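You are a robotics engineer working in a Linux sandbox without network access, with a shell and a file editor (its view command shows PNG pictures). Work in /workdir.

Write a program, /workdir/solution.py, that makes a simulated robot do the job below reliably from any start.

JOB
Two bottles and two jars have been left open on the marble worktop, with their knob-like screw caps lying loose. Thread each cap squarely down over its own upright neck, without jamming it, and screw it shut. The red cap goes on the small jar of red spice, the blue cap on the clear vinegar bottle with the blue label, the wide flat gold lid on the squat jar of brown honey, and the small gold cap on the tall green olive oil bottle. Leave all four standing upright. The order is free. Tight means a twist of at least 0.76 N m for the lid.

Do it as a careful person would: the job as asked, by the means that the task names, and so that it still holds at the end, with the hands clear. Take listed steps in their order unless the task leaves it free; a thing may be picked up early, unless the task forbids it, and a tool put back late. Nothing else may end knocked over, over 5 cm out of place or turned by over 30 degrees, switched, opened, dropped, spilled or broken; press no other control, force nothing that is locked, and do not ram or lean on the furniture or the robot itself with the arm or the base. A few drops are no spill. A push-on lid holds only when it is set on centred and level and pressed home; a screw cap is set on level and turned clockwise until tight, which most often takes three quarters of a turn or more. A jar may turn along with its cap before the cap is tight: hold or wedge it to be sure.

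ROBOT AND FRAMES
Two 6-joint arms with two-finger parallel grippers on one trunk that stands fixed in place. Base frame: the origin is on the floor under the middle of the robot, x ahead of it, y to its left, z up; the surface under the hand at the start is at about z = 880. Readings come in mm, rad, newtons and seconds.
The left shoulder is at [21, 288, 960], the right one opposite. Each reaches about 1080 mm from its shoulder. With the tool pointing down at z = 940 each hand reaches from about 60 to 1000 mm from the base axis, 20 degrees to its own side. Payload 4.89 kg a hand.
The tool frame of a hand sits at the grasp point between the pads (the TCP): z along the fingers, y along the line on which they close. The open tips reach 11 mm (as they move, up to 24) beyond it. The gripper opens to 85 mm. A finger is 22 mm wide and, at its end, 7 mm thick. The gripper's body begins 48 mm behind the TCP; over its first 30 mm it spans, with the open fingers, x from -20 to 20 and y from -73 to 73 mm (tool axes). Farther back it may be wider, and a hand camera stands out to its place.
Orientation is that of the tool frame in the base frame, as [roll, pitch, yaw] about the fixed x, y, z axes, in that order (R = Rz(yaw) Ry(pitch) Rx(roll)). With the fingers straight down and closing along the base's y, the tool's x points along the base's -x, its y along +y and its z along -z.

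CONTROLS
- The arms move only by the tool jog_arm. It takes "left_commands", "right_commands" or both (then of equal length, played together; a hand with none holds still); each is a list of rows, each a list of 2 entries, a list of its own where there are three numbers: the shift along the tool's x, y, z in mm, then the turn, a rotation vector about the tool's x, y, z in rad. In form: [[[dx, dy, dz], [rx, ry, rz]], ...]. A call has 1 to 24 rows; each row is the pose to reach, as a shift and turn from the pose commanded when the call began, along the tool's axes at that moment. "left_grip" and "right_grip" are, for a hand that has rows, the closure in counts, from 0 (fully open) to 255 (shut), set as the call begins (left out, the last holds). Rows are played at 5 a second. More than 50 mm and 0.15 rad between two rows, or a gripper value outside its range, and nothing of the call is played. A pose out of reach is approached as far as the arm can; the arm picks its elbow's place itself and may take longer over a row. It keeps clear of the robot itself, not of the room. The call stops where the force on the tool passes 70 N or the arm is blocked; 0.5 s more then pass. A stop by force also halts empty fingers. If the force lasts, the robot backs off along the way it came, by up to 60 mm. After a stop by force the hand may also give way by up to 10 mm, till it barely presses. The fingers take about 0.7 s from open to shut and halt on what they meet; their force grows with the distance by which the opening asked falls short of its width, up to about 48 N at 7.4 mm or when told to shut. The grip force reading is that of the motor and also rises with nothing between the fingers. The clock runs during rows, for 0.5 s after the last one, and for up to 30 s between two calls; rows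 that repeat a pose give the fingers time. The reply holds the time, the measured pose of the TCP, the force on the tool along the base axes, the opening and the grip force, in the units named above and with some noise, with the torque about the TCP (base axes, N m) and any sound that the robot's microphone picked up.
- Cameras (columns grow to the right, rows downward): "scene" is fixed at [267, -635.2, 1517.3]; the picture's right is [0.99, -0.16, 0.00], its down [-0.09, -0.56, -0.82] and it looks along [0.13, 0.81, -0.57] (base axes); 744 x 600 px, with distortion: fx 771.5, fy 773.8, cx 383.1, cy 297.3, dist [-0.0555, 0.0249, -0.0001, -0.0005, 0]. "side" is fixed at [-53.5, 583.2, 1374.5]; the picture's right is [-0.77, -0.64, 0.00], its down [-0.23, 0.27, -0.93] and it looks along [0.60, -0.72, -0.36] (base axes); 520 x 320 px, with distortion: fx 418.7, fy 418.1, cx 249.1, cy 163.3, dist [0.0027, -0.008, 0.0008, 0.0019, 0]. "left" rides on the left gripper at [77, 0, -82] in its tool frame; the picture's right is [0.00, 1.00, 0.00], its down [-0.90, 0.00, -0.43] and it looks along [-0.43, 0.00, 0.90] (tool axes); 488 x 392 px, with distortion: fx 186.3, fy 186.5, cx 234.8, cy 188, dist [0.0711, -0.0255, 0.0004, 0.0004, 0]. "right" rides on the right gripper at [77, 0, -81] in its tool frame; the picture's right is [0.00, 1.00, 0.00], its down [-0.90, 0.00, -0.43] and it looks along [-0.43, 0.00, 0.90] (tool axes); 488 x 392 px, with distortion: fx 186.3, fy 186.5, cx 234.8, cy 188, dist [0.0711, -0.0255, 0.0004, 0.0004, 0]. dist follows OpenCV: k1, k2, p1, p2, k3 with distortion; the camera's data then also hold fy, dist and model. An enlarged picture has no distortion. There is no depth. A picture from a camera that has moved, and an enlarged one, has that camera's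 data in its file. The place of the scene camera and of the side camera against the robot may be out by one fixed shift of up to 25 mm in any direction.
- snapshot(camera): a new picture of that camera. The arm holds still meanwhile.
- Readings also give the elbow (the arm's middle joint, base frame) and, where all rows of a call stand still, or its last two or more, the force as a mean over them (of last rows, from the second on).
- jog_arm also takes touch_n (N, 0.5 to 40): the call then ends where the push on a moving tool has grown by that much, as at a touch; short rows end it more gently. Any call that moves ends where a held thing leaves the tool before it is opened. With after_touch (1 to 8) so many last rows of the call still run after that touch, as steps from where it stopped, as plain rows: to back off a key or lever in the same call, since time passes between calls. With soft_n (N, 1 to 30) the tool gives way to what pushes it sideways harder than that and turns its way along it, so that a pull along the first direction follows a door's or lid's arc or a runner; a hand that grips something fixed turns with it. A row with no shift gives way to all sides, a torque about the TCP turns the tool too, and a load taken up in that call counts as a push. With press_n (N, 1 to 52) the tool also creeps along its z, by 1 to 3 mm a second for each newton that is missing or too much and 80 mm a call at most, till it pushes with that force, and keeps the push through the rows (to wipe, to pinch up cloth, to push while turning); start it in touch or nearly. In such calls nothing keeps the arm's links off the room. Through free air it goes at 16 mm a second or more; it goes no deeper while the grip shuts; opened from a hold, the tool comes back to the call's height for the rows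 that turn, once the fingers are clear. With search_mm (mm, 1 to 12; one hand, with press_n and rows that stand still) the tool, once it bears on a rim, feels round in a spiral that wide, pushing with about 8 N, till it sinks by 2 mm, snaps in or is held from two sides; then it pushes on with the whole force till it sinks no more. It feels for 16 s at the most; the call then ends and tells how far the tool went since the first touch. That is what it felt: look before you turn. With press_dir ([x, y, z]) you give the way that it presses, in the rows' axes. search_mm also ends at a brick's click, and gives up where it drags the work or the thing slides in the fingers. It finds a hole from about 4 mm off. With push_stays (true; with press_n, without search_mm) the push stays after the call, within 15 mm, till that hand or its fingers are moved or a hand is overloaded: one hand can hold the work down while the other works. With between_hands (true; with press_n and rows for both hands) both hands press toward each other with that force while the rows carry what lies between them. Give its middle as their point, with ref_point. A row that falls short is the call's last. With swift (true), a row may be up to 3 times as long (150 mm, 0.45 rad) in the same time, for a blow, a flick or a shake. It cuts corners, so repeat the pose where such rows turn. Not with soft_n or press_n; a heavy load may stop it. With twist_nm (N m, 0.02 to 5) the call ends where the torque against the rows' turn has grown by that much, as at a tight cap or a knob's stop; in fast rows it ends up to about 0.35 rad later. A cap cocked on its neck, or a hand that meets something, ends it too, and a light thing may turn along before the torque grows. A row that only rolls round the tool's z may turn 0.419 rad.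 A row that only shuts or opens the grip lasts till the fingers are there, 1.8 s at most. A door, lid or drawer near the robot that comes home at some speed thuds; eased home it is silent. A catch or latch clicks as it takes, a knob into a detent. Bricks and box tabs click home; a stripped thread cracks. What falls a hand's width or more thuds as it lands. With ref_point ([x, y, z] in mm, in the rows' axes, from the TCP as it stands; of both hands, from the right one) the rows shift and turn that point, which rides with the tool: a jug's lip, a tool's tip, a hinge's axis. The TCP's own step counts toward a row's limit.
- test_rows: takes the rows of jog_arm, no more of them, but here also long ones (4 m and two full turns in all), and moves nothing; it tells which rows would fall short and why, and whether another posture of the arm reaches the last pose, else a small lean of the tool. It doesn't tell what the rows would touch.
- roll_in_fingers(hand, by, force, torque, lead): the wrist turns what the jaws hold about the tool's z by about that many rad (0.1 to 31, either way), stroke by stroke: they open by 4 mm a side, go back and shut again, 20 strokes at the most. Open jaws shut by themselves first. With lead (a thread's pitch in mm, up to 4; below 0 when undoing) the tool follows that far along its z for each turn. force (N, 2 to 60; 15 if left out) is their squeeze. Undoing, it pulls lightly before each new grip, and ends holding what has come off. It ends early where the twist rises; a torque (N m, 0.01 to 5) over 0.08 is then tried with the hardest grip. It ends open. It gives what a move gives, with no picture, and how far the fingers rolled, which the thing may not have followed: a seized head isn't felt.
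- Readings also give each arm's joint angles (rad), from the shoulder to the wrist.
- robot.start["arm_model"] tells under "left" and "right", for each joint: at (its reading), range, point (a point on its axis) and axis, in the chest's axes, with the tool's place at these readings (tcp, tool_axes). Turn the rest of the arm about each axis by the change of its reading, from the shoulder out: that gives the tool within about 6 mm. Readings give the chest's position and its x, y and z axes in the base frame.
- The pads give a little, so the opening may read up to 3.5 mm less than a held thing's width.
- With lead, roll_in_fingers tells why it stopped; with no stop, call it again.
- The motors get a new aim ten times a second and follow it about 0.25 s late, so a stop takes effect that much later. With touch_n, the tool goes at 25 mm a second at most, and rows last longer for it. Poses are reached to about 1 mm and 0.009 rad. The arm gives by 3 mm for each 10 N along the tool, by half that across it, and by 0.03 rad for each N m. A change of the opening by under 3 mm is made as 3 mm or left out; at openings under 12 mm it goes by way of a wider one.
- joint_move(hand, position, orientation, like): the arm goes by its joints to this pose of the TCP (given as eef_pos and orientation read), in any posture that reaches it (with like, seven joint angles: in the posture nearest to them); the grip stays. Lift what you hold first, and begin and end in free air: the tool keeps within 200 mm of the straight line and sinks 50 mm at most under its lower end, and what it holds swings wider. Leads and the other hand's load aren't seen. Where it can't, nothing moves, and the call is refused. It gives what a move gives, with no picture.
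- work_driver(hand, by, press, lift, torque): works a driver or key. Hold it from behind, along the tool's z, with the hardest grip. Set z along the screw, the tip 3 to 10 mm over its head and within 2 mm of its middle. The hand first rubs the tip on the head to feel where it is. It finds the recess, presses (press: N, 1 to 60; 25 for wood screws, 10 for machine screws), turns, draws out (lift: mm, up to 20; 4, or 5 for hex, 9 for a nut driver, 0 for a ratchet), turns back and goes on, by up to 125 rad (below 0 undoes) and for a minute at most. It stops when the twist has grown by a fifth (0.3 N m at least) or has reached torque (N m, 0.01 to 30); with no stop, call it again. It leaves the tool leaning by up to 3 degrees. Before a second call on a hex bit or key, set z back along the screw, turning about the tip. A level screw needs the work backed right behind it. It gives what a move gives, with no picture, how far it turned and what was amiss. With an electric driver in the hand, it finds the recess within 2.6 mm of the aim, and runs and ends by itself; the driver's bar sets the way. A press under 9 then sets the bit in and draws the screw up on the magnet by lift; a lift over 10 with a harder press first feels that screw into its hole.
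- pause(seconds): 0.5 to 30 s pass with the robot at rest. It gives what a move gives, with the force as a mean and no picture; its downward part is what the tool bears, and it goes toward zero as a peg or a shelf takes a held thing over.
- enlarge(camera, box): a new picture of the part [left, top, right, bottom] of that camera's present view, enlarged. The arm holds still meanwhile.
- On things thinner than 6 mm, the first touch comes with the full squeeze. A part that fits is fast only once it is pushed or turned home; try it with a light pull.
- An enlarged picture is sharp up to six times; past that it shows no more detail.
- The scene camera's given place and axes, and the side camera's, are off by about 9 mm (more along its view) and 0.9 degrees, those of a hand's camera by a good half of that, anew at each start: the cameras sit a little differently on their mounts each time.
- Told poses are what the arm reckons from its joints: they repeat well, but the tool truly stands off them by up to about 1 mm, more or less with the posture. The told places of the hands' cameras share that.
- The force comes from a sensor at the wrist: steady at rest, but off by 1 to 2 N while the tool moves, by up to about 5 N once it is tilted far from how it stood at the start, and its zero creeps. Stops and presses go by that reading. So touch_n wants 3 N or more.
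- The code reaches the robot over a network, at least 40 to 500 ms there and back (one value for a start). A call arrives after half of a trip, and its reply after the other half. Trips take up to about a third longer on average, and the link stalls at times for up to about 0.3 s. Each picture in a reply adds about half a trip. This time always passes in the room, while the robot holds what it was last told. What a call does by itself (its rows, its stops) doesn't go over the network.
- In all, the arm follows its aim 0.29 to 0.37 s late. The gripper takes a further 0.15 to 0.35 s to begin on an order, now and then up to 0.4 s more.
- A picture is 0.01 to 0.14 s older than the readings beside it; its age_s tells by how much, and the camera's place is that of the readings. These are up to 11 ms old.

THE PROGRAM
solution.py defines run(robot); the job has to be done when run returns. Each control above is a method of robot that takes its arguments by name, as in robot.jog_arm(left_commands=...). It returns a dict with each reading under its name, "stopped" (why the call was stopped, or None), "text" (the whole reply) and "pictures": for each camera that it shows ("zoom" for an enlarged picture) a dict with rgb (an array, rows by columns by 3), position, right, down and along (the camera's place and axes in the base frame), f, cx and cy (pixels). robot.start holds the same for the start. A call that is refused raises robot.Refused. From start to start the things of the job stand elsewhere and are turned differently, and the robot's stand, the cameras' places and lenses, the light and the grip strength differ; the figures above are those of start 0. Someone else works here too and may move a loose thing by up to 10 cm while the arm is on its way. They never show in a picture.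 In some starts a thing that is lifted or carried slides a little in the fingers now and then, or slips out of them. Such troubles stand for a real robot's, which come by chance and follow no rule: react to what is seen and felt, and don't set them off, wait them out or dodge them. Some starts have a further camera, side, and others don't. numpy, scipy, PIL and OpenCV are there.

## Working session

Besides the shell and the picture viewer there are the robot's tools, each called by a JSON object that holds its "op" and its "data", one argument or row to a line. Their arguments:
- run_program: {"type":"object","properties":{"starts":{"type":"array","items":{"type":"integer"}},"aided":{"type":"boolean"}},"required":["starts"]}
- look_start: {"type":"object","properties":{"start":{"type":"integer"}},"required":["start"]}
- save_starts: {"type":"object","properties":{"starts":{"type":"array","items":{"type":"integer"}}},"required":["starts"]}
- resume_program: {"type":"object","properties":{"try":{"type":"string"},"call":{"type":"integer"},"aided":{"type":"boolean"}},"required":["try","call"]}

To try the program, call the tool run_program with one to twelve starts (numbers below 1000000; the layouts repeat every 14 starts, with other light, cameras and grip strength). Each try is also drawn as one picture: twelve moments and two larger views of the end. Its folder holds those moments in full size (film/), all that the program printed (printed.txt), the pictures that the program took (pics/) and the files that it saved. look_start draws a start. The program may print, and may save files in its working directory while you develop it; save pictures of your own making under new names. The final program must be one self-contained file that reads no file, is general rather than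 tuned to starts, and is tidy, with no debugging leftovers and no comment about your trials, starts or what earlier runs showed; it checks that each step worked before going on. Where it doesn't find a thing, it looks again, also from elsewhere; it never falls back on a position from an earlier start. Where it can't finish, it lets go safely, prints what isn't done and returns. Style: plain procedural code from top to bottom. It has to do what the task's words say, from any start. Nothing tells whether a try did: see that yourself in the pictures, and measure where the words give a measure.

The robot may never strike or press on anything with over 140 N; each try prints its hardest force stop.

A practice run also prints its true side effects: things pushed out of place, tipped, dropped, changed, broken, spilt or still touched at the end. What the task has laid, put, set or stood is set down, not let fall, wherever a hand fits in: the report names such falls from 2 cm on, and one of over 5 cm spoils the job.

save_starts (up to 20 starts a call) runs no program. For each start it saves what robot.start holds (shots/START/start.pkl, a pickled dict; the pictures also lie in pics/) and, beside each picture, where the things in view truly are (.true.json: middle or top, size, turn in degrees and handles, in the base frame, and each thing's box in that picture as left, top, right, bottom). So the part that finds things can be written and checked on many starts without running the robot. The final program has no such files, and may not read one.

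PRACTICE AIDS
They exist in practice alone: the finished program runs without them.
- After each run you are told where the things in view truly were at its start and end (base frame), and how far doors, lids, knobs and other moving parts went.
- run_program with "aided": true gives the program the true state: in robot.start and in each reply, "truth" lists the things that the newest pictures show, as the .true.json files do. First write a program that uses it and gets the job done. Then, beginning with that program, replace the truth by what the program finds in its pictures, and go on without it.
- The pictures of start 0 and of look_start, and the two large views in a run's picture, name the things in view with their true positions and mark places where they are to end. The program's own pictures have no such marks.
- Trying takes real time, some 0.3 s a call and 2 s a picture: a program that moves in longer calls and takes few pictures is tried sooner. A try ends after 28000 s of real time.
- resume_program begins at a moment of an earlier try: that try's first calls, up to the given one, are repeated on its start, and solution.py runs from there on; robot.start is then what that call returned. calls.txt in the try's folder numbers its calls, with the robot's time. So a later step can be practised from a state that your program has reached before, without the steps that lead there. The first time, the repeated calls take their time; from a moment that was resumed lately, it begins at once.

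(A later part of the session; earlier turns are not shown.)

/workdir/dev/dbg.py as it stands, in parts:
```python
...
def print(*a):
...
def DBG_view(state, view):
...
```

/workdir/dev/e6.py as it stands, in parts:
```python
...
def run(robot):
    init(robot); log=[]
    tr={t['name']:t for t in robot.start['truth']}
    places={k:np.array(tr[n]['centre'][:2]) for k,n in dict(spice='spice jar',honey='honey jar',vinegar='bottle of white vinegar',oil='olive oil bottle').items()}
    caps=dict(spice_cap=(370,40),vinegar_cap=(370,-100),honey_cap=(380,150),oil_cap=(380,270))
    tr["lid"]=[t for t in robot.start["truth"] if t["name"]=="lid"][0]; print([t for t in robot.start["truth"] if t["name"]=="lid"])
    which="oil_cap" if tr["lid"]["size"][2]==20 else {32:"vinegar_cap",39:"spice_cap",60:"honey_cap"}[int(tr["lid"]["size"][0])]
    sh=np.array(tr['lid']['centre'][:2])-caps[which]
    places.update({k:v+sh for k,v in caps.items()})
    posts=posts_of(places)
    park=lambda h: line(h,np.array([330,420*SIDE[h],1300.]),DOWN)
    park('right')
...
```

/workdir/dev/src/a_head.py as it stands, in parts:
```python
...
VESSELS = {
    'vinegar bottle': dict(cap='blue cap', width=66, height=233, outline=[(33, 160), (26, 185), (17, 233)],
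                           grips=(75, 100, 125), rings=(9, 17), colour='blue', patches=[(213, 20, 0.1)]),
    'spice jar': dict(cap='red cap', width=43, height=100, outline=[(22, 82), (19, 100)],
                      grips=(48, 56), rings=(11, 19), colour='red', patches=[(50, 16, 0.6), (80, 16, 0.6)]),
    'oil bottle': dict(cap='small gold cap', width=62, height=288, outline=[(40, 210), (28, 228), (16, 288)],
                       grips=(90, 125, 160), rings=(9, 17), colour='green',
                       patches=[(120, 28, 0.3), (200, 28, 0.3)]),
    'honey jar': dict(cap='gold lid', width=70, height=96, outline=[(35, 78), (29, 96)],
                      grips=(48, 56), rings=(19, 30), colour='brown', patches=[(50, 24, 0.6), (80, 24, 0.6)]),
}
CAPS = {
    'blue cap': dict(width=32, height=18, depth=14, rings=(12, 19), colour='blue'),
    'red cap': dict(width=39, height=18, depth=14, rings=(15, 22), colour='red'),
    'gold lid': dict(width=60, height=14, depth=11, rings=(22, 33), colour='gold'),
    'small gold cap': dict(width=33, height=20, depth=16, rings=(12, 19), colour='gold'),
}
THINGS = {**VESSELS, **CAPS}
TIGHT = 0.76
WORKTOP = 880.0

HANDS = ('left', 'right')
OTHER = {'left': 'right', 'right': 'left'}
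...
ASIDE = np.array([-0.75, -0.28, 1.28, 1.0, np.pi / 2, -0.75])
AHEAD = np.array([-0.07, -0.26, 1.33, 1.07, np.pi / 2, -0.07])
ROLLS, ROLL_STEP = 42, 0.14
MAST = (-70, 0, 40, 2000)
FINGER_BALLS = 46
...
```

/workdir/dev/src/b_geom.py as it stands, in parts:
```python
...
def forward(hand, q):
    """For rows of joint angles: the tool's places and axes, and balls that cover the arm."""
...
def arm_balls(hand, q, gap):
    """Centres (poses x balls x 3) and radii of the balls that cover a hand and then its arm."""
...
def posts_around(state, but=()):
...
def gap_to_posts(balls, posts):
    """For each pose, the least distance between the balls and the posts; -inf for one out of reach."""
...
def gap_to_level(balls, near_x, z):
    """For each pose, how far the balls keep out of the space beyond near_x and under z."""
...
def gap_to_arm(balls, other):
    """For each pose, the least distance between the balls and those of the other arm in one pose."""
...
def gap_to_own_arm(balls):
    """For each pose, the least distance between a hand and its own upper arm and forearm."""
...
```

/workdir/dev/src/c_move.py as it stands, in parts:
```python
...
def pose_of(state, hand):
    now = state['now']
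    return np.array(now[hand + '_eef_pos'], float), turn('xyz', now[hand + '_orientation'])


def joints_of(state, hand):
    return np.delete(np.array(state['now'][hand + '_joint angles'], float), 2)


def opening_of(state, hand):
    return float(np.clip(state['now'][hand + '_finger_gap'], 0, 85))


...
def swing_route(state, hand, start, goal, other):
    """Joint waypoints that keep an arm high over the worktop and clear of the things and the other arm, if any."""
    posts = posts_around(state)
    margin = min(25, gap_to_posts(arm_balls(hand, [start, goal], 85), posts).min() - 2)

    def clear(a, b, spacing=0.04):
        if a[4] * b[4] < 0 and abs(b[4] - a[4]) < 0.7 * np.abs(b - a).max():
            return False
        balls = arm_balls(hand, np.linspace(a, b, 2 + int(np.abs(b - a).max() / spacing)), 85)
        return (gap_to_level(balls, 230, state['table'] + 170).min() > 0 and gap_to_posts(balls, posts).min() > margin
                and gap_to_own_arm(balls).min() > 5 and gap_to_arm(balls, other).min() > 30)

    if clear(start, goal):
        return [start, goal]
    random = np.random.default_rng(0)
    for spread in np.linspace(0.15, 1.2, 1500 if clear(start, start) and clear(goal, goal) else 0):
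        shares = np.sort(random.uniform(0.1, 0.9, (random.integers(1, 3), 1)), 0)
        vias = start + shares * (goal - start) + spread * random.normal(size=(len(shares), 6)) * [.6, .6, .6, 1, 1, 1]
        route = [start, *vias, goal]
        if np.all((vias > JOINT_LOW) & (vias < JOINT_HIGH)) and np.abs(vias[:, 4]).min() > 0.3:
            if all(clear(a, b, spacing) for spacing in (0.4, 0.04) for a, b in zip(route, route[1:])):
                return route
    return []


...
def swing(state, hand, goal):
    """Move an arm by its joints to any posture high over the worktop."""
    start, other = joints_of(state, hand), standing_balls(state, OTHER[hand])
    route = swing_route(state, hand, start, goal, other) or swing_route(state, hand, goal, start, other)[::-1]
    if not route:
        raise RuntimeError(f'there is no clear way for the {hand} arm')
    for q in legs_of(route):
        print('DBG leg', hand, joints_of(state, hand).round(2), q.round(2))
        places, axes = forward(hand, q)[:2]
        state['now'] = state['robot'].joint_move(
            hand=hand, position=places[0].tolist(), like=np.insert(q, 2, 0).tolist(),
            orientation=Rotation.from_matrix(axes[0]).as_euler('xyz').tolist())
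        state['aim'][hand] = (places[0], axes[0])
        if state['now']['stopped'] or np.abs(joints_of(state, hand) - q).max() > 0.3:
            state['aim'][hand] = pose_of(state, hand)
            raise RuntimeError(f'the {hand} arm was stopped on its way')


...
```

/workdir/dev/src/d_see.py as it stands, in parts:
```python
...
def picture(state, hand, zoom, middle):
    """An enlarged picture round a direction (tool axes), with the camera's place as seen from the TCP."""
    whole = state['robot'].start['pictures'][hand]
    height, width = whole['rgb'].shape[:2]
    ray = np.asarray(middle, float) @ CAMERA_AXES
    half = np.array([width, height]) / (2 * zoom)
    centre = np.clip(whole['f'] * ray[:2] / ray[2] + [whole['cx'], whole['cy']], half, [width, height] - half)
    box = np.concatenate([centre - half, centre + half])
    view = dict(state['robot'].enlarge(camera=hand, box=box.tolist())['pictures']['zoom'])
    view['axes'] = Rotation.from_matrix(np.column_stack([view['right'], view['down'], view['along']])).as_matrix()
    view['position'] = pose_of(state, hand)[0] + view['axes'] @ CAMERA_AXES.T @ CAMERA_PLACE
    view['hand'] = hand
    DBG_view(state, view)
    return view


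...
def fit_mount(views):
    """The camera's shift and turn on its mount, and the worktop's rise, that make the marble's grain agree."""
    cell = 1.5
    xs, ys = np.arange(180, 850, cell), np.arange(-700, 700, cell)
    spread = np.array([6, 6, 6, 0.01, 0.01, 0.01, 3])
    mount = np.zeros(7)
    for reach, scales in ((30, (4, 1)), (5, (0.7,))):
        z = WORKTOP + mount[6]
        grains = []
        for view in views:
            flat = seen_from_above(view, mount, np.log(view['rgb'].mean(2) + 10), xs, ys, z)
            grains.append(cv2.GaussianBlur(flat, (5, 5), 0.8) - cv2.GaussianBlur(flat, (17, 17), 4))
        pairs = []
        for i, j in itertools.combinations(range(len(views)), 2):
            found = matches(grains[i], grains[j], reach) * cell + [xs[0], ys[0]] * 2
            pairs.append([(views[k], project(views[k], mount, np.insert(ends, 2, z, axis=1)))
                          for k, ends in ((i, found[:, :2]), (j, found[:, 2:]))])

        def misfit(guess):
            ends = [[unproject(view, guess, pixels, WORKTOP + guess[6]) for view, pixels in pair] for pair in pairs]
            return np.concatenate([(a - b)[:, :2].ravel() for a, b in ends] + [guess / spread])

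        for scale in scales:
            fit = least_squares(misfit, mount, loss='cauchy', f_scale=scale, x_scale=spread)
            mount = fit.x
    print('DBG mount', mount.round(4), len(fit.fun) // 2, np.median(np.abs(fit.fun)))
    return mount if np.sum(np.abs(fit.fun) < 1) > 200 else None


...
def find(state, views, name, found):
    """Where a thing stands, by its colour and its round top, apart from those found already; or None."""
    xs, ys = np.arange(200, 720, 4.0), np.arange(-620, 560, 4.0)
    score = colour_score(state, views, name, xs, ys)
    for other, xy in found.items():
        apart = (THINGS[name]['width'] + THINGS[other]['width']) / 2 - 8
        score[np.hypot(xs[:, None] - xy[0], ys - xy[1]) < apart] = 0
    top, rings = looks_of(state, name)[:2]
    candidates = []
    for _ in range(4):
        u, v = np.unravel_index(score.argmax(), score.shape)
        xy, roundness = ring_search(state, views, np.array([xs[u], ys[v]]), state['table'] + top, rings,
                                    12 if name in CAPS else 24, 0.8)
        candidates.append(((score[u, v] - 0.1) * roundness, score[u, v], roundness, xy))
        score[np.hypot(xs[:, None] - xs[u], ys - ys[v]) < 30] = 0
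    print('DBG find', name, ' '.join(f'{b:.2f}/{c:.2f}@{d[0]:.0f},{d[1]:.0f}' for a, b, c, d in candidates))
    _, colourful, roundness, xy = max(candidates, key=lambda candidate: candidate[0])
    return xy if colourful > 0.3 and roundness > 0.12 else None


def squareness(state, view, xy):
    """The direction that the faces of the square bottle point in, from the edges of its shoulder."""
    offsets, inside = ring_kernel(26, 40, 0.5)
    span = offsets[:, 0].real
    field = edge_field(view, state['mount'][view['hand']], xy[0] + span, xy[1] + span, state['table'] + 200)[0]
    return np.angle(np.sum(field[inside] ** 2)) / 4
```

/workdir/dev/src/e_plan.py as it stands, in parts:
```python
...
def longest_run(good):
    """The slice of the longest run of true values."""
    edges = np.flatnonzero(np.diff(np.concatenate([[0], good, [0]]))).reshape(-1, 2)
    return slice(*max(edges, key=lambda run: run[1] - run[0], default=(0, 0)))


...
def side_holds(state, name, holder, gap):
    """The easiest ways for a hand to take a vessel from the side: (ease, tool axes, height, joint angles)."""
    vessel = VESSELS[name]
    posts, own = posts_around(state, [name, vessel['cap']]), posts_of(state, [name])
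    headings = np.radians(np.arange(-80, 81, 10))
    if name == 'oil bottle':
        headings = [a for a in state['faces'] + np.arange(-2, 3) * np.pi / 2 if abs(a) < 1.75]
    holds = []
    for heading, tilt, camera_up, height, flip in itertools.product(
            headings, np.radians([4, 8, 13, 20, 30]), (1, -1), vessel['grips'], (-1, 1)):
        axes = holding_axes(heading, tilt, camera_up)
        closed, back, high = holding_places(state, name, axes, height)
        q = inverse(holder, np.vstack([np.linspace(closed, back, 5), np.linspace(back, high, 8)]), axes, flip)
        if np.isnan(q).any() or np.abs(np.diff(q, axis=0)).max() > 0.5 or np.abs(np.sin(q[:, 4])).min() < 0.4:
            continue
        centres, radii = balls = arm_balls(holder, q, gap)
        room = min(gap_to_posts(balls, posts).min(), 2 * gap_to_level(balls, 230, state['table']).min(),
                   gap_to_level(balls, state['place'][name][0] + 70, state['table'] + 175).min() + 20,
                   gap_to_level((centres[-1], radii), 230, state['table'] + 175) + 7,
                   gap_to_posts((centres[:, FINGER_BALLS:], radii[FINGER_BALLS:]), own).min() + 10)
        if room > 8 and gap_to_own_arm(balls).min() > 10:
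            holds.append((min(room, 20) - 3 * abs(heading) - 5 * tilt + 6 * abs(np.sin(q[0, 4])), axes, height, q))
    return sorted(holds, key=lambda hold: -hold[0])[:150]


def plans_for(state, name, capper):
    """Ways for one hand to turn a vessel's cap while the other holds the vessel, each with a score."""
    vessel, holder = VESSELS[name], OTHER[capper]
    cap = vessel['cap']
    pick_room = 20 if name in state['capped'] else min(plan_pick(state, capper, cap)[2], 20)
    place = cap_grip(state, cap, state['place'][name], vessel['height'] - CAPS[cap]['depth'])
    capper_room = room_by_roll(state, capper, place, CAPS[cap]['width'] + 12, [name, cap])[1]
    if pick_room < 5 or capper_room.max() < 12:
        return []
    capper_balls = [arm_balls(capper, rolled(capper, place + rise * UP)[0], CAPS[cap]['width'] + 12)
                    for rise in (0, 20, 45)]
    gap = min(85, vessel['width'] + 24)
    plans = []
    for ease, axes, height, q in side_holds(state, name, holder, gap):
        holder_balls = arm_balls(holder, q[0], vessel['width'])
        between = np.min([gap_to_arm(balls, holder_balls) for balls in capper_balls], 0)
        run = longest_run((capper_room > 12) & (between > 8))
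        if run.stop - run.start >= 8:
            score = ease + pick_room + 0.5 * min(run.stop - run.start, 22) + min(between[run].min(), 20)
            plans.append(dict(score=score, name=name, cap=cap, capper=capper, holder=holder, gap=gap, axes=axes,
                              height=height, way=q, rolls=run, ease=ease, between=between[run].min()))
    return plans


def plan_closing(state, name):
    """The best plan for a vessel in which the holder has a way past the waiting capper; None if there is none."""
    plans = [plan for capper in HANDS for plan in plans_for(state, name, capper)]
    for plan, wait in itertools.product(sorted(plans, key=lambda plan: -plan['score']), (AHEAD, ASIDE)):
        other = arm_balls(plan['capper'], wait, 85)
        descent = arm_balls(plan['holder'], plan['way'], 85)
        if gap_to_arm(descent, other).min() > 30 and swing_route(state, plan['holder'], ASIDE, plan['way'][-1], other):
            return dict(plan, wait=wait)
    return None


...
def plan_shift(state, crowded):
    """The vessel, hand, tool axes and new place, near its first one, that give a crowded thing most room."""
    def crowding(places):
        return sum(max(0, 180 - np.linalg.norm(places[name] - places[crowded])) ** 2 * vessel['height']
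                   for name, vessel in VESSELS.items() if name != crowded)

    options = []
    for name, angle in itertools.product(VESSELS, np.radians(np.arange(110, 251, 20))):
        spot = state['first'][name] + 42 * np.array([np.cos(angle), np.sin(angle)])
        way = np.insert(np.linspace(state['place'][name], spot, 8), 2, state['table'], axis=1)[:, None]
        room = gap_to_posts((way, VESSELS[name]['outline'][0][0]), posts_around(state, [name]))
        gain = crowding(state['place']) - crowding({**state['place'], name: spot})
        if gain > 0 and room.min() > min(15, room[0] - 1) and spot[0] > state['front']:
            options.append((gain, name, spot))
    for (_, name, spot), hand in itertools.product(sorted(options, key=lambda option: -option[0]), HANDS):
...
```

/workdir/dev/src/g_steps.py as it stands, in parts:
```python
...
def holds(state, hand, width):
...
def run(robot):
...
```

```bash
cd /workdir/dev && python3 - <<'E'
import re
def sub(f, a, b, n=1):
    s = open(f).read()
    assert s.count(a) >= 1, (f, a)
    open(f, 'w').write(s.replace(a, b) if n == 0 else s.replace(a, b, n))

sub('src/a_head.py', """CAPS = {
    'blue cap': dict(width=32, height=18, depth=14, rings=(12, 19), colour='blue'),
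    'red cap': dict(width=39, height=18, depth=14, rings=(15, 22), colour='red'),
    'gold lid': dict(width=60, height=14, depth=11, rings=(22, 33), colour='gold'),
    'small gold cap': dict(width=33, height=20, depth=16, rings=(12, 19), colour='gold'),
}
THINGS = {**VESSELS, **CAPS}
TIGHT = 0.76
WORKTOP = 880.0
""", """# depth: how far a cap's lower edge ends under the rim; twist: what it is tightened to (N m);
# firm: the least twist that will do where the pads slip on a narrow cap before that.
CAPS = {
    'blue cap': dict(width=32, height=18, depth=14, rings=(12, 19), colour='blue', twist=0.82, firm=0.4),
    'red cap': dict(width=39, height=18, depth=14, rings=(15, 22), colour='red', twist=0.82, firm=0.45),
    'gold lid': dict(width=60, height=14, depth=11, rings=(22, 33), colour='gold', twist=1.1, firm=0.85),
    'small gold cap': dict(width=33, height=20, depth=16, rings=(12, 19), colour='gold', twist=0.82, firm=0.4),
}
THINGS = {**VESSELS, **CAPS}
WORKTOP = 880.0
ROUNDS = 16
""")
sub('src/a_head.py', "ROLLS, ROLL_STEP = 42, 0.14\n", "ROLLS, ROLL_STEP, STROKE = 42, 0.14, 21\n")
sub('src/c_move.py', "        print('DBG leg', hand, joints_of(state, hand).round(2), q.round(2))\n", "")
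sub('src/c_move.py', "np.random.default_rng(0)", "np.random.default_rng(state['round'])")
sub('src/d_see.py', "    DBG_view(state, view)\n", "")
sub('src/d_see.py', "    print('DBG mount', mount.round(4), len(fit.fun) // 2, np.median(np.abs(fit.fun)))\n", "")
sub('src/d_see.py', "    print('DBG find', name, ' '.join(f'{b:.2f}/{c:.2f}@{d[0]:.0f},{d[1]:.0f}' for a, b, c, d in candidates))\n", "")
sub('src/d_see.py', '''def squareness(''', '''def find_all(state, views):
    """The places of the vessels and of the caps that lie loose, and the names of those that don't show."""
    elsewhere = [VESSELS[name]['cap'] for name in state['capped']] + list(state['carried'].values())
    found, missing = {}, []
    for name in THINGS:
        if name not in elsewhere:
            xy = find(state, views, name, found)
            if xy is None:
                missing.append(name)
            else:
                found[name] = xy
    return found, missing


def squareness(''')

sub('src/e_plan.py', """        if np.isnan(q).any() or np.abs(np.diff(q, axis=0)).max() > 0.5 or np.abs(np.sin(q[:, 4])).min() < 0.4:
            continue
""", """        if np.isnan(q).any() or np.abs(np.diff(q, axis=0)).max() > 0.5 or np.abs(np.abs(q[:, 4]) - 1.5).max() > 1.1:
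            continue
""")
sub('src/e_plan.py', """            holds.append((min(room, 20) - 3 * abs(heading) - 5 * tilt + 6 * abs(np.sin(q[0, 4])), axes, height, q))
""", """            failures = sum(np.abs(q[0] - failed).max() < 0.3 for failed in state['failed'][holder])
            ease = min(room, 20) - 3 * abs(heading) - 5 * tilt + 6 * abs(np.sin(q[0, 4])) - 20 * failures
            holds.append((ease, axes, height, q))
""")
sub('src/e_plan.py', """        if run.stop - run.start >= 8:
            score = ease + pick_room + 0.5 * min(run.stop - run.start, 22) + min(between[run].min(), 20)
            plans.append(dict(score=score, name=name, cap=cap, capper=capper, holder=holder, gap=gap, axes=axes,
                              height=height, way=q, rolls=run, ease=ease, between=between[run].min()))
""", """        if len(run) >= 8:
            rolls = run[max(len(run) - STROKE, 0) // 2:][:STROKE]
            score = ease + pick_room + 0.5 * len(rolls) + min(between[rolls].min(), 20)
            plans.append(dict(score=score, name=name, cap=cap, capper=capper, holder=holder, gap=gap, axes=axes,
                              height=height, way=q, rolls=rolls))
""")
sub('src/e_plan.py', '''    """The slice of the longest run of true values."""''', '''    """The indices of the longest run of true values."""''')
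sub('src/e_plan.py', "    return slice(*max(edges", "    return np.arange(*max(edges")
sub('src/e_plan.py', """    for plan, wait in itertools.product(sorted(plans, key=lambda plan: -plan['score']), (AHEAD, ASIDE)):
        other = arm_balls(plan['capper'], wait, 85)
        descent = arm_balls(plan['holder'], plan['way'], 85)
        if gap_to_arm(descent, other).min() > 30 and swing_route(state, plan['holder'], ASIDE, plan['way'][-1], other):
            return dict(plan, wait=wait)
""", """    for plan in sorted(plans, key=lambda plan: -plan['score']):
        other = arm_balls(plan['capper'], ASIDE, 85)
        descent = arm_balls(plan['holder'], plan['way'], 85)
        if gap_to_arm(descent, other).min() > 30 and swing_route(state, plan['holder'], ASIDE, plan['way'][-1], other):
            return plan
""")
sub('src/e_plan.py', "state['first'][name]", "state['home'][name]")
sub('src/e_plan.py', "new place, near its first one,", "new place, near where it was found,")
E
cat > t6.py <<'E'
import pickle,json,glob,time,sys
for f in ('a_head','b_geom','c_move','d_see','e_plan'): exec(open(f'/workdir/dev/src/{f}.py').read())
np.set_printoptions(suppress=True,linewidth=200,precision=2)
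def layout(n):
    th={}
    for f in glob.glob(f'/workdir/shots/{n}/pics/*.true.json'):
        for t in json.load(open(f))['things']: th[t['name']]=t
    place={k:np.array(th[v]['centre'][:2]) for k,v in {'spice jar':'spice jar','honey jar':'honey jar','vinegar bottle':'bottle of white vinegar','oil bottle':'olive oil bottle'}.items()}
    caps={'red cap':(370,40),'blue cap':(370,-100),'gold lid':(380,150),'small gold cap':(380,270)}
    which={32:'blue cap',39:'red cap',60:'gold lid',33:'small gold cap'}[int(th['lid']['size'][0])]
    sh=np.array(th['lid']['centre'][:2])-caps[which]
    place.update({k:v+sh for k,v in caps.items()})
    st=dict(place=place,home=dict(place),table=880.,capped=set(),faces=(np.radians(th['olive oil bottle']['yaw'])+np.pi/4)%(np.pi/2)-np.pi/4,front=min(p[0] for p in place.values()),now={},aim={},mount={h:np.zeros(7) for h in HANDS},round=0,failed={h:[] for h in HANDS},carried={})
    for h in HANDS: put(st,h,ASIDE)
    return st
def put(st,h,q,gap=85):
    p,R=forward(h,q)[:2]; st['aim'][h]=(p[0],R[0])
    st['now'].update({h+'_joint angles':np.insert(q,2,0),h+'_finger_gap':gap,h+'_eef_pos':p[0],h+'_orientation':Rotation.from_matrix(R[0]).as_euler('xyz')})
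def show(st,P):
    z=P['axes'][:,2]
    r=swing_route(st,P['holder'],ASIDE,P['way'][-1],arm_balls(P['capper'],ASIDE,85))
    return f"{P['capper'][0]}: {P['score']:.0f} az{np.degrees(np.arctan2(z[1],z[0])):.0f} t{np.degrees(np.arcsin(-z[2])):.0f} u{P['axes'][2,0]:.0f} h{P['height']} q={P['way'][-1]} n{len(P['rolls'])} r{len(r)}"
if __name__=='__main__':
  for n in [int(a) for a in sys.argv[1:]] or [0,1,3,4,5,6,7,8,9,10,11,12,13]:
    st=layout(n)
    for name,v in VESSELS.items():
        for k in range(3):
            t=time.time(); P=plan_closing(st,name)
            if P: print(n,name[:3],show(st,P),f'{time.time()-t:.0f}s',flush=True); break
            try: who,hand,axes,spot=plan_shift(st,name)
            except RuntimeError as e: print(n,name,e); break
            print(n,name[:3],'SHIFT',who,hand,spot-st['place'][who]); st['place'][who]=spot
        st['capped'].add(name); del st['place'][v['cap']]
E
export OMP_NUM_THREADS=1 OPENBLAS_NUM_THREADS=1; (python3 t6.py 0 1 3 4 5 6 > /tmp/a.txt &  python3 t6.py 7 8 9 10 11 12 13 > /tmp/b.txt; wait); cat /tmp/a.txt /tmp/b.txt
```

```text
0 vin r: 74 az-30 t4 u1 h75 q=[ 1.    0.27  1.55  0.17 -2.04  0.04] n21 r2 2s
0 spi l: 66 az20 t8 u1 h56 q=[ 0.84 -0.2   1.99  0.07 -2.06  0.07] n21 r2 2s
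0 oil l: 70 az70 t13 u1 h160 q=[ 0.42  0.22  1.53 -0.14 -0.79 -0.23] n21 r2 0s
0 hon SHIFT oil bottle left [-14.36  39.47]
0 hon r: 51 az0 t8 u1 h56 q=[ 0.75 -0.07  1.89  0.06 -2.31  0.13] n13 r2 1s
1 vin r: 74 az-30 t4 u1 h75 q=[ 1.08  0.61  1.05  0.01 -2.12  0.04] n21 r2 1s
1 spi l: 67 az10 t8 u1 h56 q=[ 0.58 -0.45  2.16 -0.01 -1.97  0.06] n21 r2 2s
1 oil l: 71 az68 t4 u1 h160 q=[ 0.45  0.2   1.65  0.18 -0.84 -0.06] n21 r2 0s
1 hon r: 61 az-30 t8 u1 h56 q=[ 0.61 -0.16  1.96  0.09 -1.66  0.01] n15 r2 2s
3 vin r: 73 az-50 t4 u1 h75 q=[ 1.05  0.53  1.18  0.07 -1.75  0.01] n21 r2 1s
3 spi l: 66 az10 t8 u1 h56 q=[ 0.69 -0.22  2.01  0.06 -2.08  0.08] n21 r2 2s
3 oil l: 74 az15 t4 u1 h90 q=[ 1.07  0.45  1.31  0.08 -2.37  0.07] n21 r2 0s
3 hon r: 62 az-20 t8 u1 h56 q=[ 0.68 -0.16  1.96  0.09 -1.9   0.05] n15 r2 1s
4 vin r: 71 az-30 t13 u1 h125 q=[ 1.09  0.33  1.37 -0.13 -2.12  0.14] n21 r2 2s
4 spi l: 66 az10 t8 u1 h56 q=[ 0.73 -0.38  2.12  0.01 -2.12  0.09] n21 r2 2s
4 oil l: 66 az87 t8 u1 h160 q=[ 0.37  0.35  1.41 -0.14 -0.44 -0.3 ] n21 r2 0s
4 hon r: 62 az-20 t8 u1 h56 q=[ 0.8  -0.17  1.98  0.08 -2.01  0.07] n15 r2 1s
5 vin r: 74 az-40 t4 u1 h75 q=[ 1.07  0.34  1.46  0.15 -1.94  0.03] n21 r2 2s
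5 spi l: 66 az20 t8 u1 h56 q=[ 0.62 -0.43  2.15 -0.   -1.84  0.04] n21 r2 2s
5 oil l: 55 az94 t30 u-1 h160 q=[ 0.42  0.24  1.64  2.42  0.62 -0.93] n21 r2 0s
5 hon r: 61 az-10 t8 u1 h56 q=[ 0.83 -0.38  2.12 -0.   -2.22  0.11] n15 r2 2s
6 vin r: 73 az-60 t4 u1 h75 q=[ 1.03  0.51  1.21  0.08 -1.55 -0.  ] n21 r2 1s
6 spi l: 66 az10 t8 u1 h56 q=[ 0.71 -0.46  2.16 -0.03 -2.1   0.08] n21 r2 2s
6 oil l: 73 az9 t8 u-1 h160 q=[1.2  0.38 1.79 3.47 2.59 0.23] n21 r4 1s
6 hon SHIFT oil bottle left [-14.36  39.47]
6 hon l: 60 az20 t8 u1 h56 q=[ 0.81 -0.08  1.9   0.09 -2.03  0.07] n15 r2 1s
7 vin r: 74 az-30 t4 u1 h75 q=[ 1.08  0.39  1.39  0.13 -2.12  0.04] n21 r2 3s
7 spi r: 65 az-30 t8 u1 h56 q=[ 0.81 -0.25  2.03  0.07 -1.86  0.04] n21 r2 2s
7 oil l: 73 az57 t4 u1 h160 q=[ 0.77  0.32  1.48  0.16 -1.35 -0.02] n21 r2 0s
7 hon r: 63 az0 t8 u1 h56 q=[ 0.71 -0.2   2.    0.05 -2.27  0.12] n14 r2 1s
8 vin r: 73 az-50 t4 u1 h75 q=[ 1.08  0.46  1.29  0.1  -1.78  0.02] n21 r2 1s
8 spi l: 67 az10 t8 u1 h56 q=[ 0.36 -0.72  2.27 -0.17 -1.75  0.03] n21 r2 1s
8 oil r: 73 az-37 t4 u1 h90 q=[-0.2  -0.61  2.27 -0.01 -0.72 -0.08] n21 r2 1s
8 hon r: 61 az-30 t8 u1 h56 q=[ 0.86 -0.16  1.96  0.09 -1.9   0.05] n15 r2 1s
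9 vin r: 74 az-40 t4 u1 h75 q=[ 1.04  0.42  1.35  0.12 -1.91  0.03] n21 r2 2s
9 spi l: 58 az20 t8 u1 h56 q=[ 0.88 -0.18  1.98  0.07 -2.1   0.08] n21 r2 2s
9 oil SHIFT oil bottle left [-14.36  39.47]
9 oil SHIFT honey jar right [-36.37 -21.  ]
9 oil bottle no room can be made round the oil bottle
9 hon r: 61 az-10 t8 u1 h56 q=[ 0.65 -0.38  2.12  0.01 -2.04  0.07] n15 r2 1s
10 vin l: 76 az10 t4 u1 h75 q=[ 0.44 -0.77  2.32 -0.09 -1.84  0.02] n21 r2 2s
10 spi l: 66 az20 t8 u1 h56 q=[ 0.9  -0.43  2.15 -0.02 -2.11  0.08] n21 r2 2s
10 oil r: 75 az5 t4 u1 h90 q=[ 0.78 -0.32  2.13  0.13 -2.44  0.08] n21 r3 1s
10 hon SHIFT oil bottle left [-14.36  39.47]
10 hon r: 63 az-10 t8 u1 h56 q=[ 0.82 -0.22  2.01  0.05 -2.21  0.1 ] n14 r2 1s
11 vin r: 65 az-70 t4 u1 h125 q=[ 1.02  0.33  1.47  0.16 -1.37 -0.01] n21 r2 1s
11 spi l: 57 az10 t13 u-1 h48 q=[ 1.22 -0.33  1.96 -0.37 -2.57 -2.77] n21 r2 2s
11 oil r: 64 az-19 t20 u1 h125 q=[-0.44 -0.86  2.19 -0.71 -0.85 -0.32] n21 r2 0s
11 hon r: 63 az-10 t8 u1 h56 q=[ 0.92 -0.2   2.    0.04 -2.31  0.13] n14 r2 1s
12 vin l: 71 az50 t20 u-1 h125 q=[-0.05 -0.25  1.85 -0.51 -0.72  2.72] n21 r4 2s
12 spi r: 63 az-20 t8 u1 h56 q=[ 1.08 -0.06  1.88  0.06 -2.3   0.13] n16 r2 2s
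12 oil l: 70 az78 t13 u1 h160 q=[ 0.6   0.26  1.47 -0.14 -0.84 -0.21] n21 r2 0s
12 hon r: 61 az0 t8 u1 h56 q=[ 0.79 -0.22  2.02  0.03 -2.35  0.14] n13 r2 1s
13 vin r: 65 az-40 t4 u1 h125 q=[ 1.08  0.28  1.54  0.17 -1.95  0.03] n21 r2 1s
13 spi l: 69 az20 t4 u1 h48 q=[ 1.19 -0.45  2.2   0.07 -2.41  0.08] n21 r2 2s
13 oil l: 73 az9 t8 u-1 h125 q=[ 1.16  0.25  1.44 -0.14 -2.56 -2.93] n21 r2 1s
13 hon r: 50 az-30 t4 u1 h56 q=[ 0.77 -0.23  2.07  0.19 -1.82  0.02] n15 r2 1s
```

```bash
cd /workdir/dev && export OMP_NUM_THREADS=1 OPENBLAS_NUM_THREADS=1; python3 - <<'E'
exec(open('t6.py').read().split("if __name__")[0])
for n in [0,1,3,4,5,6,7,8,9,10,11,12,13]:
    st=layout(n); 
    for name in ('vinegar bottle','spice jar'):
        st['capped'].add(name); del st['place'][VESSELS[name]['cap']]
    out=[]
    for h in HANDS:
        H=side_holds(st,'oil bottle',h,85)
        d={}
        for e,a,hh,q in H:
            k=(round(np.degrees(np.arctan2(a[1,2],a[0,2]))),int(np.sign(q[0,4]))); d.setdefault(k,[]).append(round(e))
        out.append((h,{k:(len(v),max(v)) for k,v in d.items()},len(plans_for(st,'oil bottle',OTHER[h]))))
    print(n,st['place']['oil bottle'],round(np.degrees(st['faces'])),out)
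E
```

```text
0 [522. 183.] -20 [('left', {(-20, -1): (14, 24), (-20, 1): (4, 23), (70, 1): (1, 10)}, 0), ('right', {(70, -1): (5, 20)}, 5)]
1 [529. 199.] -22 [('left', {(-22, -1): (17, 24), (-22, 1): (4, 17), (68, 1): (3, 12)}, 0), ('right', {(68, -1): (19, 21), (68, 1): (4, 14)}, 23)]
3 [526. 219.] 15 [('left', {(15, -1): (23, 23), (15, 1): (14, 23), (-75, 1): (5, 11)}, 0), ('right', {(15, -1): (23, 23), (15, 1): (14, 23)}, 36)]
4 [494. 206.] -3 [('left', {(-3, -1): (14, 25), (-3, 1): (10, 25), (87, 1): (1, 12), (-93, 1): (26, 6)}, 0), ('right', {(87, -1): (8, 16), (-3, 1): (5, 16)}, 13)]
5 [494. 224.] 4 [('left', {(4, -1): (12, 25), (4, 1): (10, 25), (-86, 1): (17, 16), (94, 1): (1, 5)}, 0), ('right', {(4, 1): (6, 22), (4, -1): (2, 22), (94, 1): (2, 5)}, 9)]
6 [441. 154.] 9 [('left', {(9, 1): (11, 22), (9, -1): (6, 22), (-81, 1): (5, 11), (99, 1): (2, 6)}, 20), ('right', {(9, -1): (12, 23), (9, 1): (16, 23), (99, 1): (2, 4)}, 27)]
7 [509. 303.] -33 [('left', {}, 0), ('right', {(57, -1): (10, 23), (57, 1): (2, 15)}, 12)]
8 [481. 121.] -37 [('left', {(-37, -1): (20, 23), (-37, 1): (4, 16)}, 24), ('right', {(53, -1): (10, 23), (53, 1): (2, 15)}, 12)]
9 [470. 273.] 18 [('left', {(18, -1): (14, 23), (18, 1): (17, 23), (-72, 1): (11, 17)}, 0), ('right', {(18, -1): (23, 23), (18, 1): (17, 23)}, 38)]
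10 [457. 187.] 5 [('left', {(5, -1): (23, 24), (5, 1): (17, 24), (-85, 1): (11, 16), (95, 1): (2, 5)}, 51), ('right', {(5, 1): (11, 22), (5, -1): (6, 22), (95, -1): (1, 5)}, 15)]
11 [422. 203.] -19 [('left', {(-19, -1): (5, 23), (71, 1): (1, 12)}, 5), ('right', {(71, -1): (12, 21), (71, 1): (2, 14)}, 14)]
12 [434. 267.] -12 [('left', {(78, 1): (1, 12)}, 0), ('right', {(78, -1): (10, 20)}, 10)]
13 [444. 114.] 9 [('left', {(9, 1): (11, 22), (9, -1): (6, 22), (-81, 1): (5, 11), (99, 1): (1, 6)}, 19), ('right', {(9, -1): (12, 23), (9, 1): (6, 16)}, 14)]
```

```bash
cd /workdir/dev && export OMP_NUM_THREADS=1 OPENBLAS_NUM_THREADS=1; python3 - <<'E'
exec(open('t6.py').read().split("if __name__")[0])
for n in [9,5,4]:
    st=layout(n); 
    for name in ('vinegar bottle','spice jar'):
        st['capped'].add(name); del st['place'][VESSELS[name]['cap']]
    for P in sorted(plans_for(st,'oil bottle','left'),key=lambda p:-p['score'])[:14]:
        o=[]
        for w in (ASIDE,AHEAD,np.array([-1.2, -0.28, 1.28, 1.0, np.pi / 2, -1.2])):
            other=arm_balls('left',w,85)
            o.append((round(gap_to_arm(arm_balls('right',P['way'],85),other).min()),len(swing_route(st,'right',ASIDE,P['way'][-1],other))))
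        b=arm_balls('right',P['way'][-1],85)
        print(n,show(st,P),o,gap_to_level(b,230,880+170),gap_to_own_arm(b),gap_to_posts(b,posts_around(st)))
E
```

```text
9 l: 71 az18 t4 u1 h90 q=[ 1.18  0.51  1.21  0.04 -2.43  0.08] n21 r0 [(5, 0), (71, 4), (-6, 0)] [55.98] [25.61] [68.31]
9 l: 71 az18 t4 u1 h125 q=[ 1.18  0.51  1.21  0.04 -2.43  0.08] n21 r0 [(5, 0), (71, 4), (-6, 0)] [55.98] [25.61] [68.31]
9 l: 71 az18 t4 u1 h160 q=[ 1.18  0.51  1.21  0.04 -2.43  0.08] n21 r0 [(5, 0), (71, 4), (-6, 0)] [55.98] [25.61] [68.31]
9 l: 70 az18 t8 u1 h90 q=[ 1.17  0.54  1.13 -0.12 -2.42  0.16] n21 r0 [(1, 0), (72, 3), (-24, 0)] [63.14] [22.12] [67.84]
9 l: 70 az18 t8 u1 h125 q=[ 1.17  0.54  1.13 -0.12 -2.42  0.16] n21 r0 [(1, 0), (72, 3), (-24, 0)] [63.14] [22.12] [67.84]
9 l: 70 az18 t8 u1 h160 q=[ 1.17  0.54  1.13 -0.12 -2.42  0.16] n21 r0 [(1, 0), (72, 3), (-24, 0)] [63.14] [22.12] [67.84]
9 l: 70 az18 t8 u-1 h160 q=[1.17 0.55 1.53 3.44 2.42 0.16] n21 r0 [(11, 0), (72, 2), (21, 0)] [31.13] [43.16] [68.18]
9 l: 70 az18 t13 u1 h90 q=[ 1.17  0.57  1.03 -0.31 -2.4   0.25] n21 r0 [(-4, 0), (75, 4), (-44, 0)] [72.29] [19.75] [64.1]
9 l: 70 az18 t13 u1 h125 q=[ 1.17  0.57  1.03 -0.31 -2.4   0.25] n21 r0 [(-3, 0), (75, 4), (-44, 0)] [72.29] [19.75] [64.1]
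9 l: 70 az18 t13 u1 h125 q=[ 1.17  0.55  1.57  3.36  2.4  -2.89] n21 r0 [(13, 0), (75, 3), (23, 0)] [20.83] [47.81] [67.26]
9 l: 70 az18 t13 u1 h160 q=[ 1.17  0.57  1.03 -0.31 -2.4   0.25] n21 r0 [(-1, 0), (74, 4), (-44, 0)] [72.29] [19.75] [64.1]
9 l: 70 az18 t13 u1 h160 q=[ 1.17  0.55  1.57  3.36  2.4  -2.89] n21 r0 [(13, 0), (74, 3), (23, 0)] [20.83] [47.81] [67.26]
9 l: 70 az18 t13 u-1 h90 q=[ 1.17  0.57  0.93 -0.41 -2.4  -2.89] n21 r0 [(-5, 0), (70, 4), (-60, 0)] [66.77] [41.67] [63.66]
9 l: 70 az18 t13 u-1 h125 q=[ 1.17  0.57  0.93 -0.41 -2.4  -2.89] n21 r0 [(-5, 0), (70, 4), (-60, 0)] [66.77] [41.67] [63.66]
5 l: 72 az4 t20 u-1 h160 q=[1.16 0.47 1.47 2.85 2.56 0.58] n21 r0 [(-3, 0), (68, 4), (-17, 0)] [78.18] [26.95] [71.75]
5 l: 68 az4 t20 u1 h160 q=[ 1.16  0.5   1.52  2.92  2.56 -2.56] n21 r0 [(-4, 0), (56, 3), (-4, 0)] [50.16] [26.95] [66.46]
5 l: 67 az4 t30 u-1 h125 q=[1.14 0.42 1.43 2.54 2.43 0.73] n21 r0 [(9, 0), (56, 4), (-28, 0)] [93.] [37.29] [68.36]
5 l: 67 az4 t30 u-1 h160 q=[1.14 0.42 1.43 2.54 2.43 0.73] n21 r0 [(9, 0), (56, 4), (-28, 0)] [93.] [37.29] [68.36]
5 l: 62 az4 t30 u1 h125 q=[ 1.14  0.43  1.47  2.61  2.43 -2.41] n21 r0 [(9, 0), (39, 3), (-14, 0)] [94.04] [37.29] [65.4]
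5 l: 57 az4 t20 u-1 h125 q=[ 1.16  0.79  0.54 -0.91 -2.56 -2.56] n11 r0 [(-4, 0), (10, 0), (-59, 0)] [78.18] [25.31] [33.32]
5 l: 55 az94 t30 u-1 h160 q=[ 0.42  0.24  1.64  2.42  0.62 -0.93] n21 r2 [(281, 2), (164, 2), (243, 2)] [93.] [186.92] [68.36]
5 l: 49 az4 t30 u1 h160 q=[ 1.14  0.43  1.47  2.61  2.43 -2.41] n9 r0 [(9, 0), (39, 3), (-14, 0)] [94.04] [37.29] [65.4]
5 l: 38 az94 t30 u1 h160 q=[0.42 0.26 1.69 2.49 0.62 2.21] n8 r2 [(281, 2), (158, 2), (243, 2)] [94.04] [192.81] [65.4]
4 l: 66 az87 t8 u1 h160 q=[ 0.37  0.35  1.41 -0.14 -0.44 -0.3 ] n21 r2 [(287, 2), (191, 2), (253, 2)] [63.14] [202.03] [67.84]
4 l: 66 az-3 t30 u-1 h160 q=[1.15 0.43 1.38 2.37 2.51 0.91] n21 r0 [(-4, 0), (56, 4), (-40, 0)] [93.] [30.46] [68.36]
4 l: 66 az-3 t30 u-1 h90 q=[1.15 0.43 1.38 2.37 2.51 0.91] n21 r0 [(-5, 0), (56, 4), (-40, 0)] [93.] [30.46] [68.36]
4 l: 66 az-3 t30 u-1 h125 q=[1.15 0.43 1.38 2.37 2.51 0.91] n21 r0 [(-5, 0), (56, 4), (-40, 0)] [93.] [30.46] [68.36]
4 l: 66 az87 t13 u1 h160 q=[ 0.37  0.39  1.32 -0.37 -0.48 -0.46] n21 r2 [(285, 2), (190, 2), (251, 2)] [72.29] [200.94] [67.26]
4 l: 64 az87 t4 u1 h160 q=[ 0.36  0.32  1.49  0.07 -0.42 -0.16] n21 r2 [(288, 2), (191, 2), (254, 2)] [55.98] [201.35] [67.39]
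4 l: 62 az87 t30 u-1 h160 q=[ 0.42  0.51  0.97 -1.   -0.69  2.37] n21 r2 [(280, 2), (170, 2), (244, 2)] [75.92] [191.86] [68.36]
4 l: 62 az-3 t30 u1 h125 q=[ 1.15  0.45  1.42  2.43  2.51 -2.23] n21 r0 [(-5, 0), (41, 4), (-32, 0)] [94.04] [30.46] [65.4]
4 l: 62 az87 t20 u1 h160 q=[ 0.39  0.44  1.21 -0.63 -0.56 -0.63] n21 r2 [(283, 2), (187, 2), (248, 2)] [82.91] [198.55] [66.46]
4 l: 58 az87 t30 u1 h125 q=[ 0.42  0.5   1.04 -0.93 -0.69 -0.77] n21 r2 [(281, 2), (166, 2), (256, 2)] [76.67] [191.86] [65.4]
4 l: 57 az87 t20 u1 h125 q=[ 0.39  0.44  1.21 -0.63 -0.56 -0.63] n21 r2 [(288, 2), (187, 2), (261, 2)] [82.91] [198.55] [66.46]
4 l: 50 az-3 t30 u1 h160 q=[ 1.15  0.45  1.42  2.43  2.51 -2.23] n8 r0 [(-4, 0), (41, 4), (-32, 0)] [94.04] [30.46] [65.4]
4 l: 46 az87 t30 u1 h160 q=[ 0.42  0.5   1.04 -0.93 -0.69 -0.77] n8 r2 [(280, 2), (166, 2), (244, 2)] [76.67] [191.86] [65.4]
```

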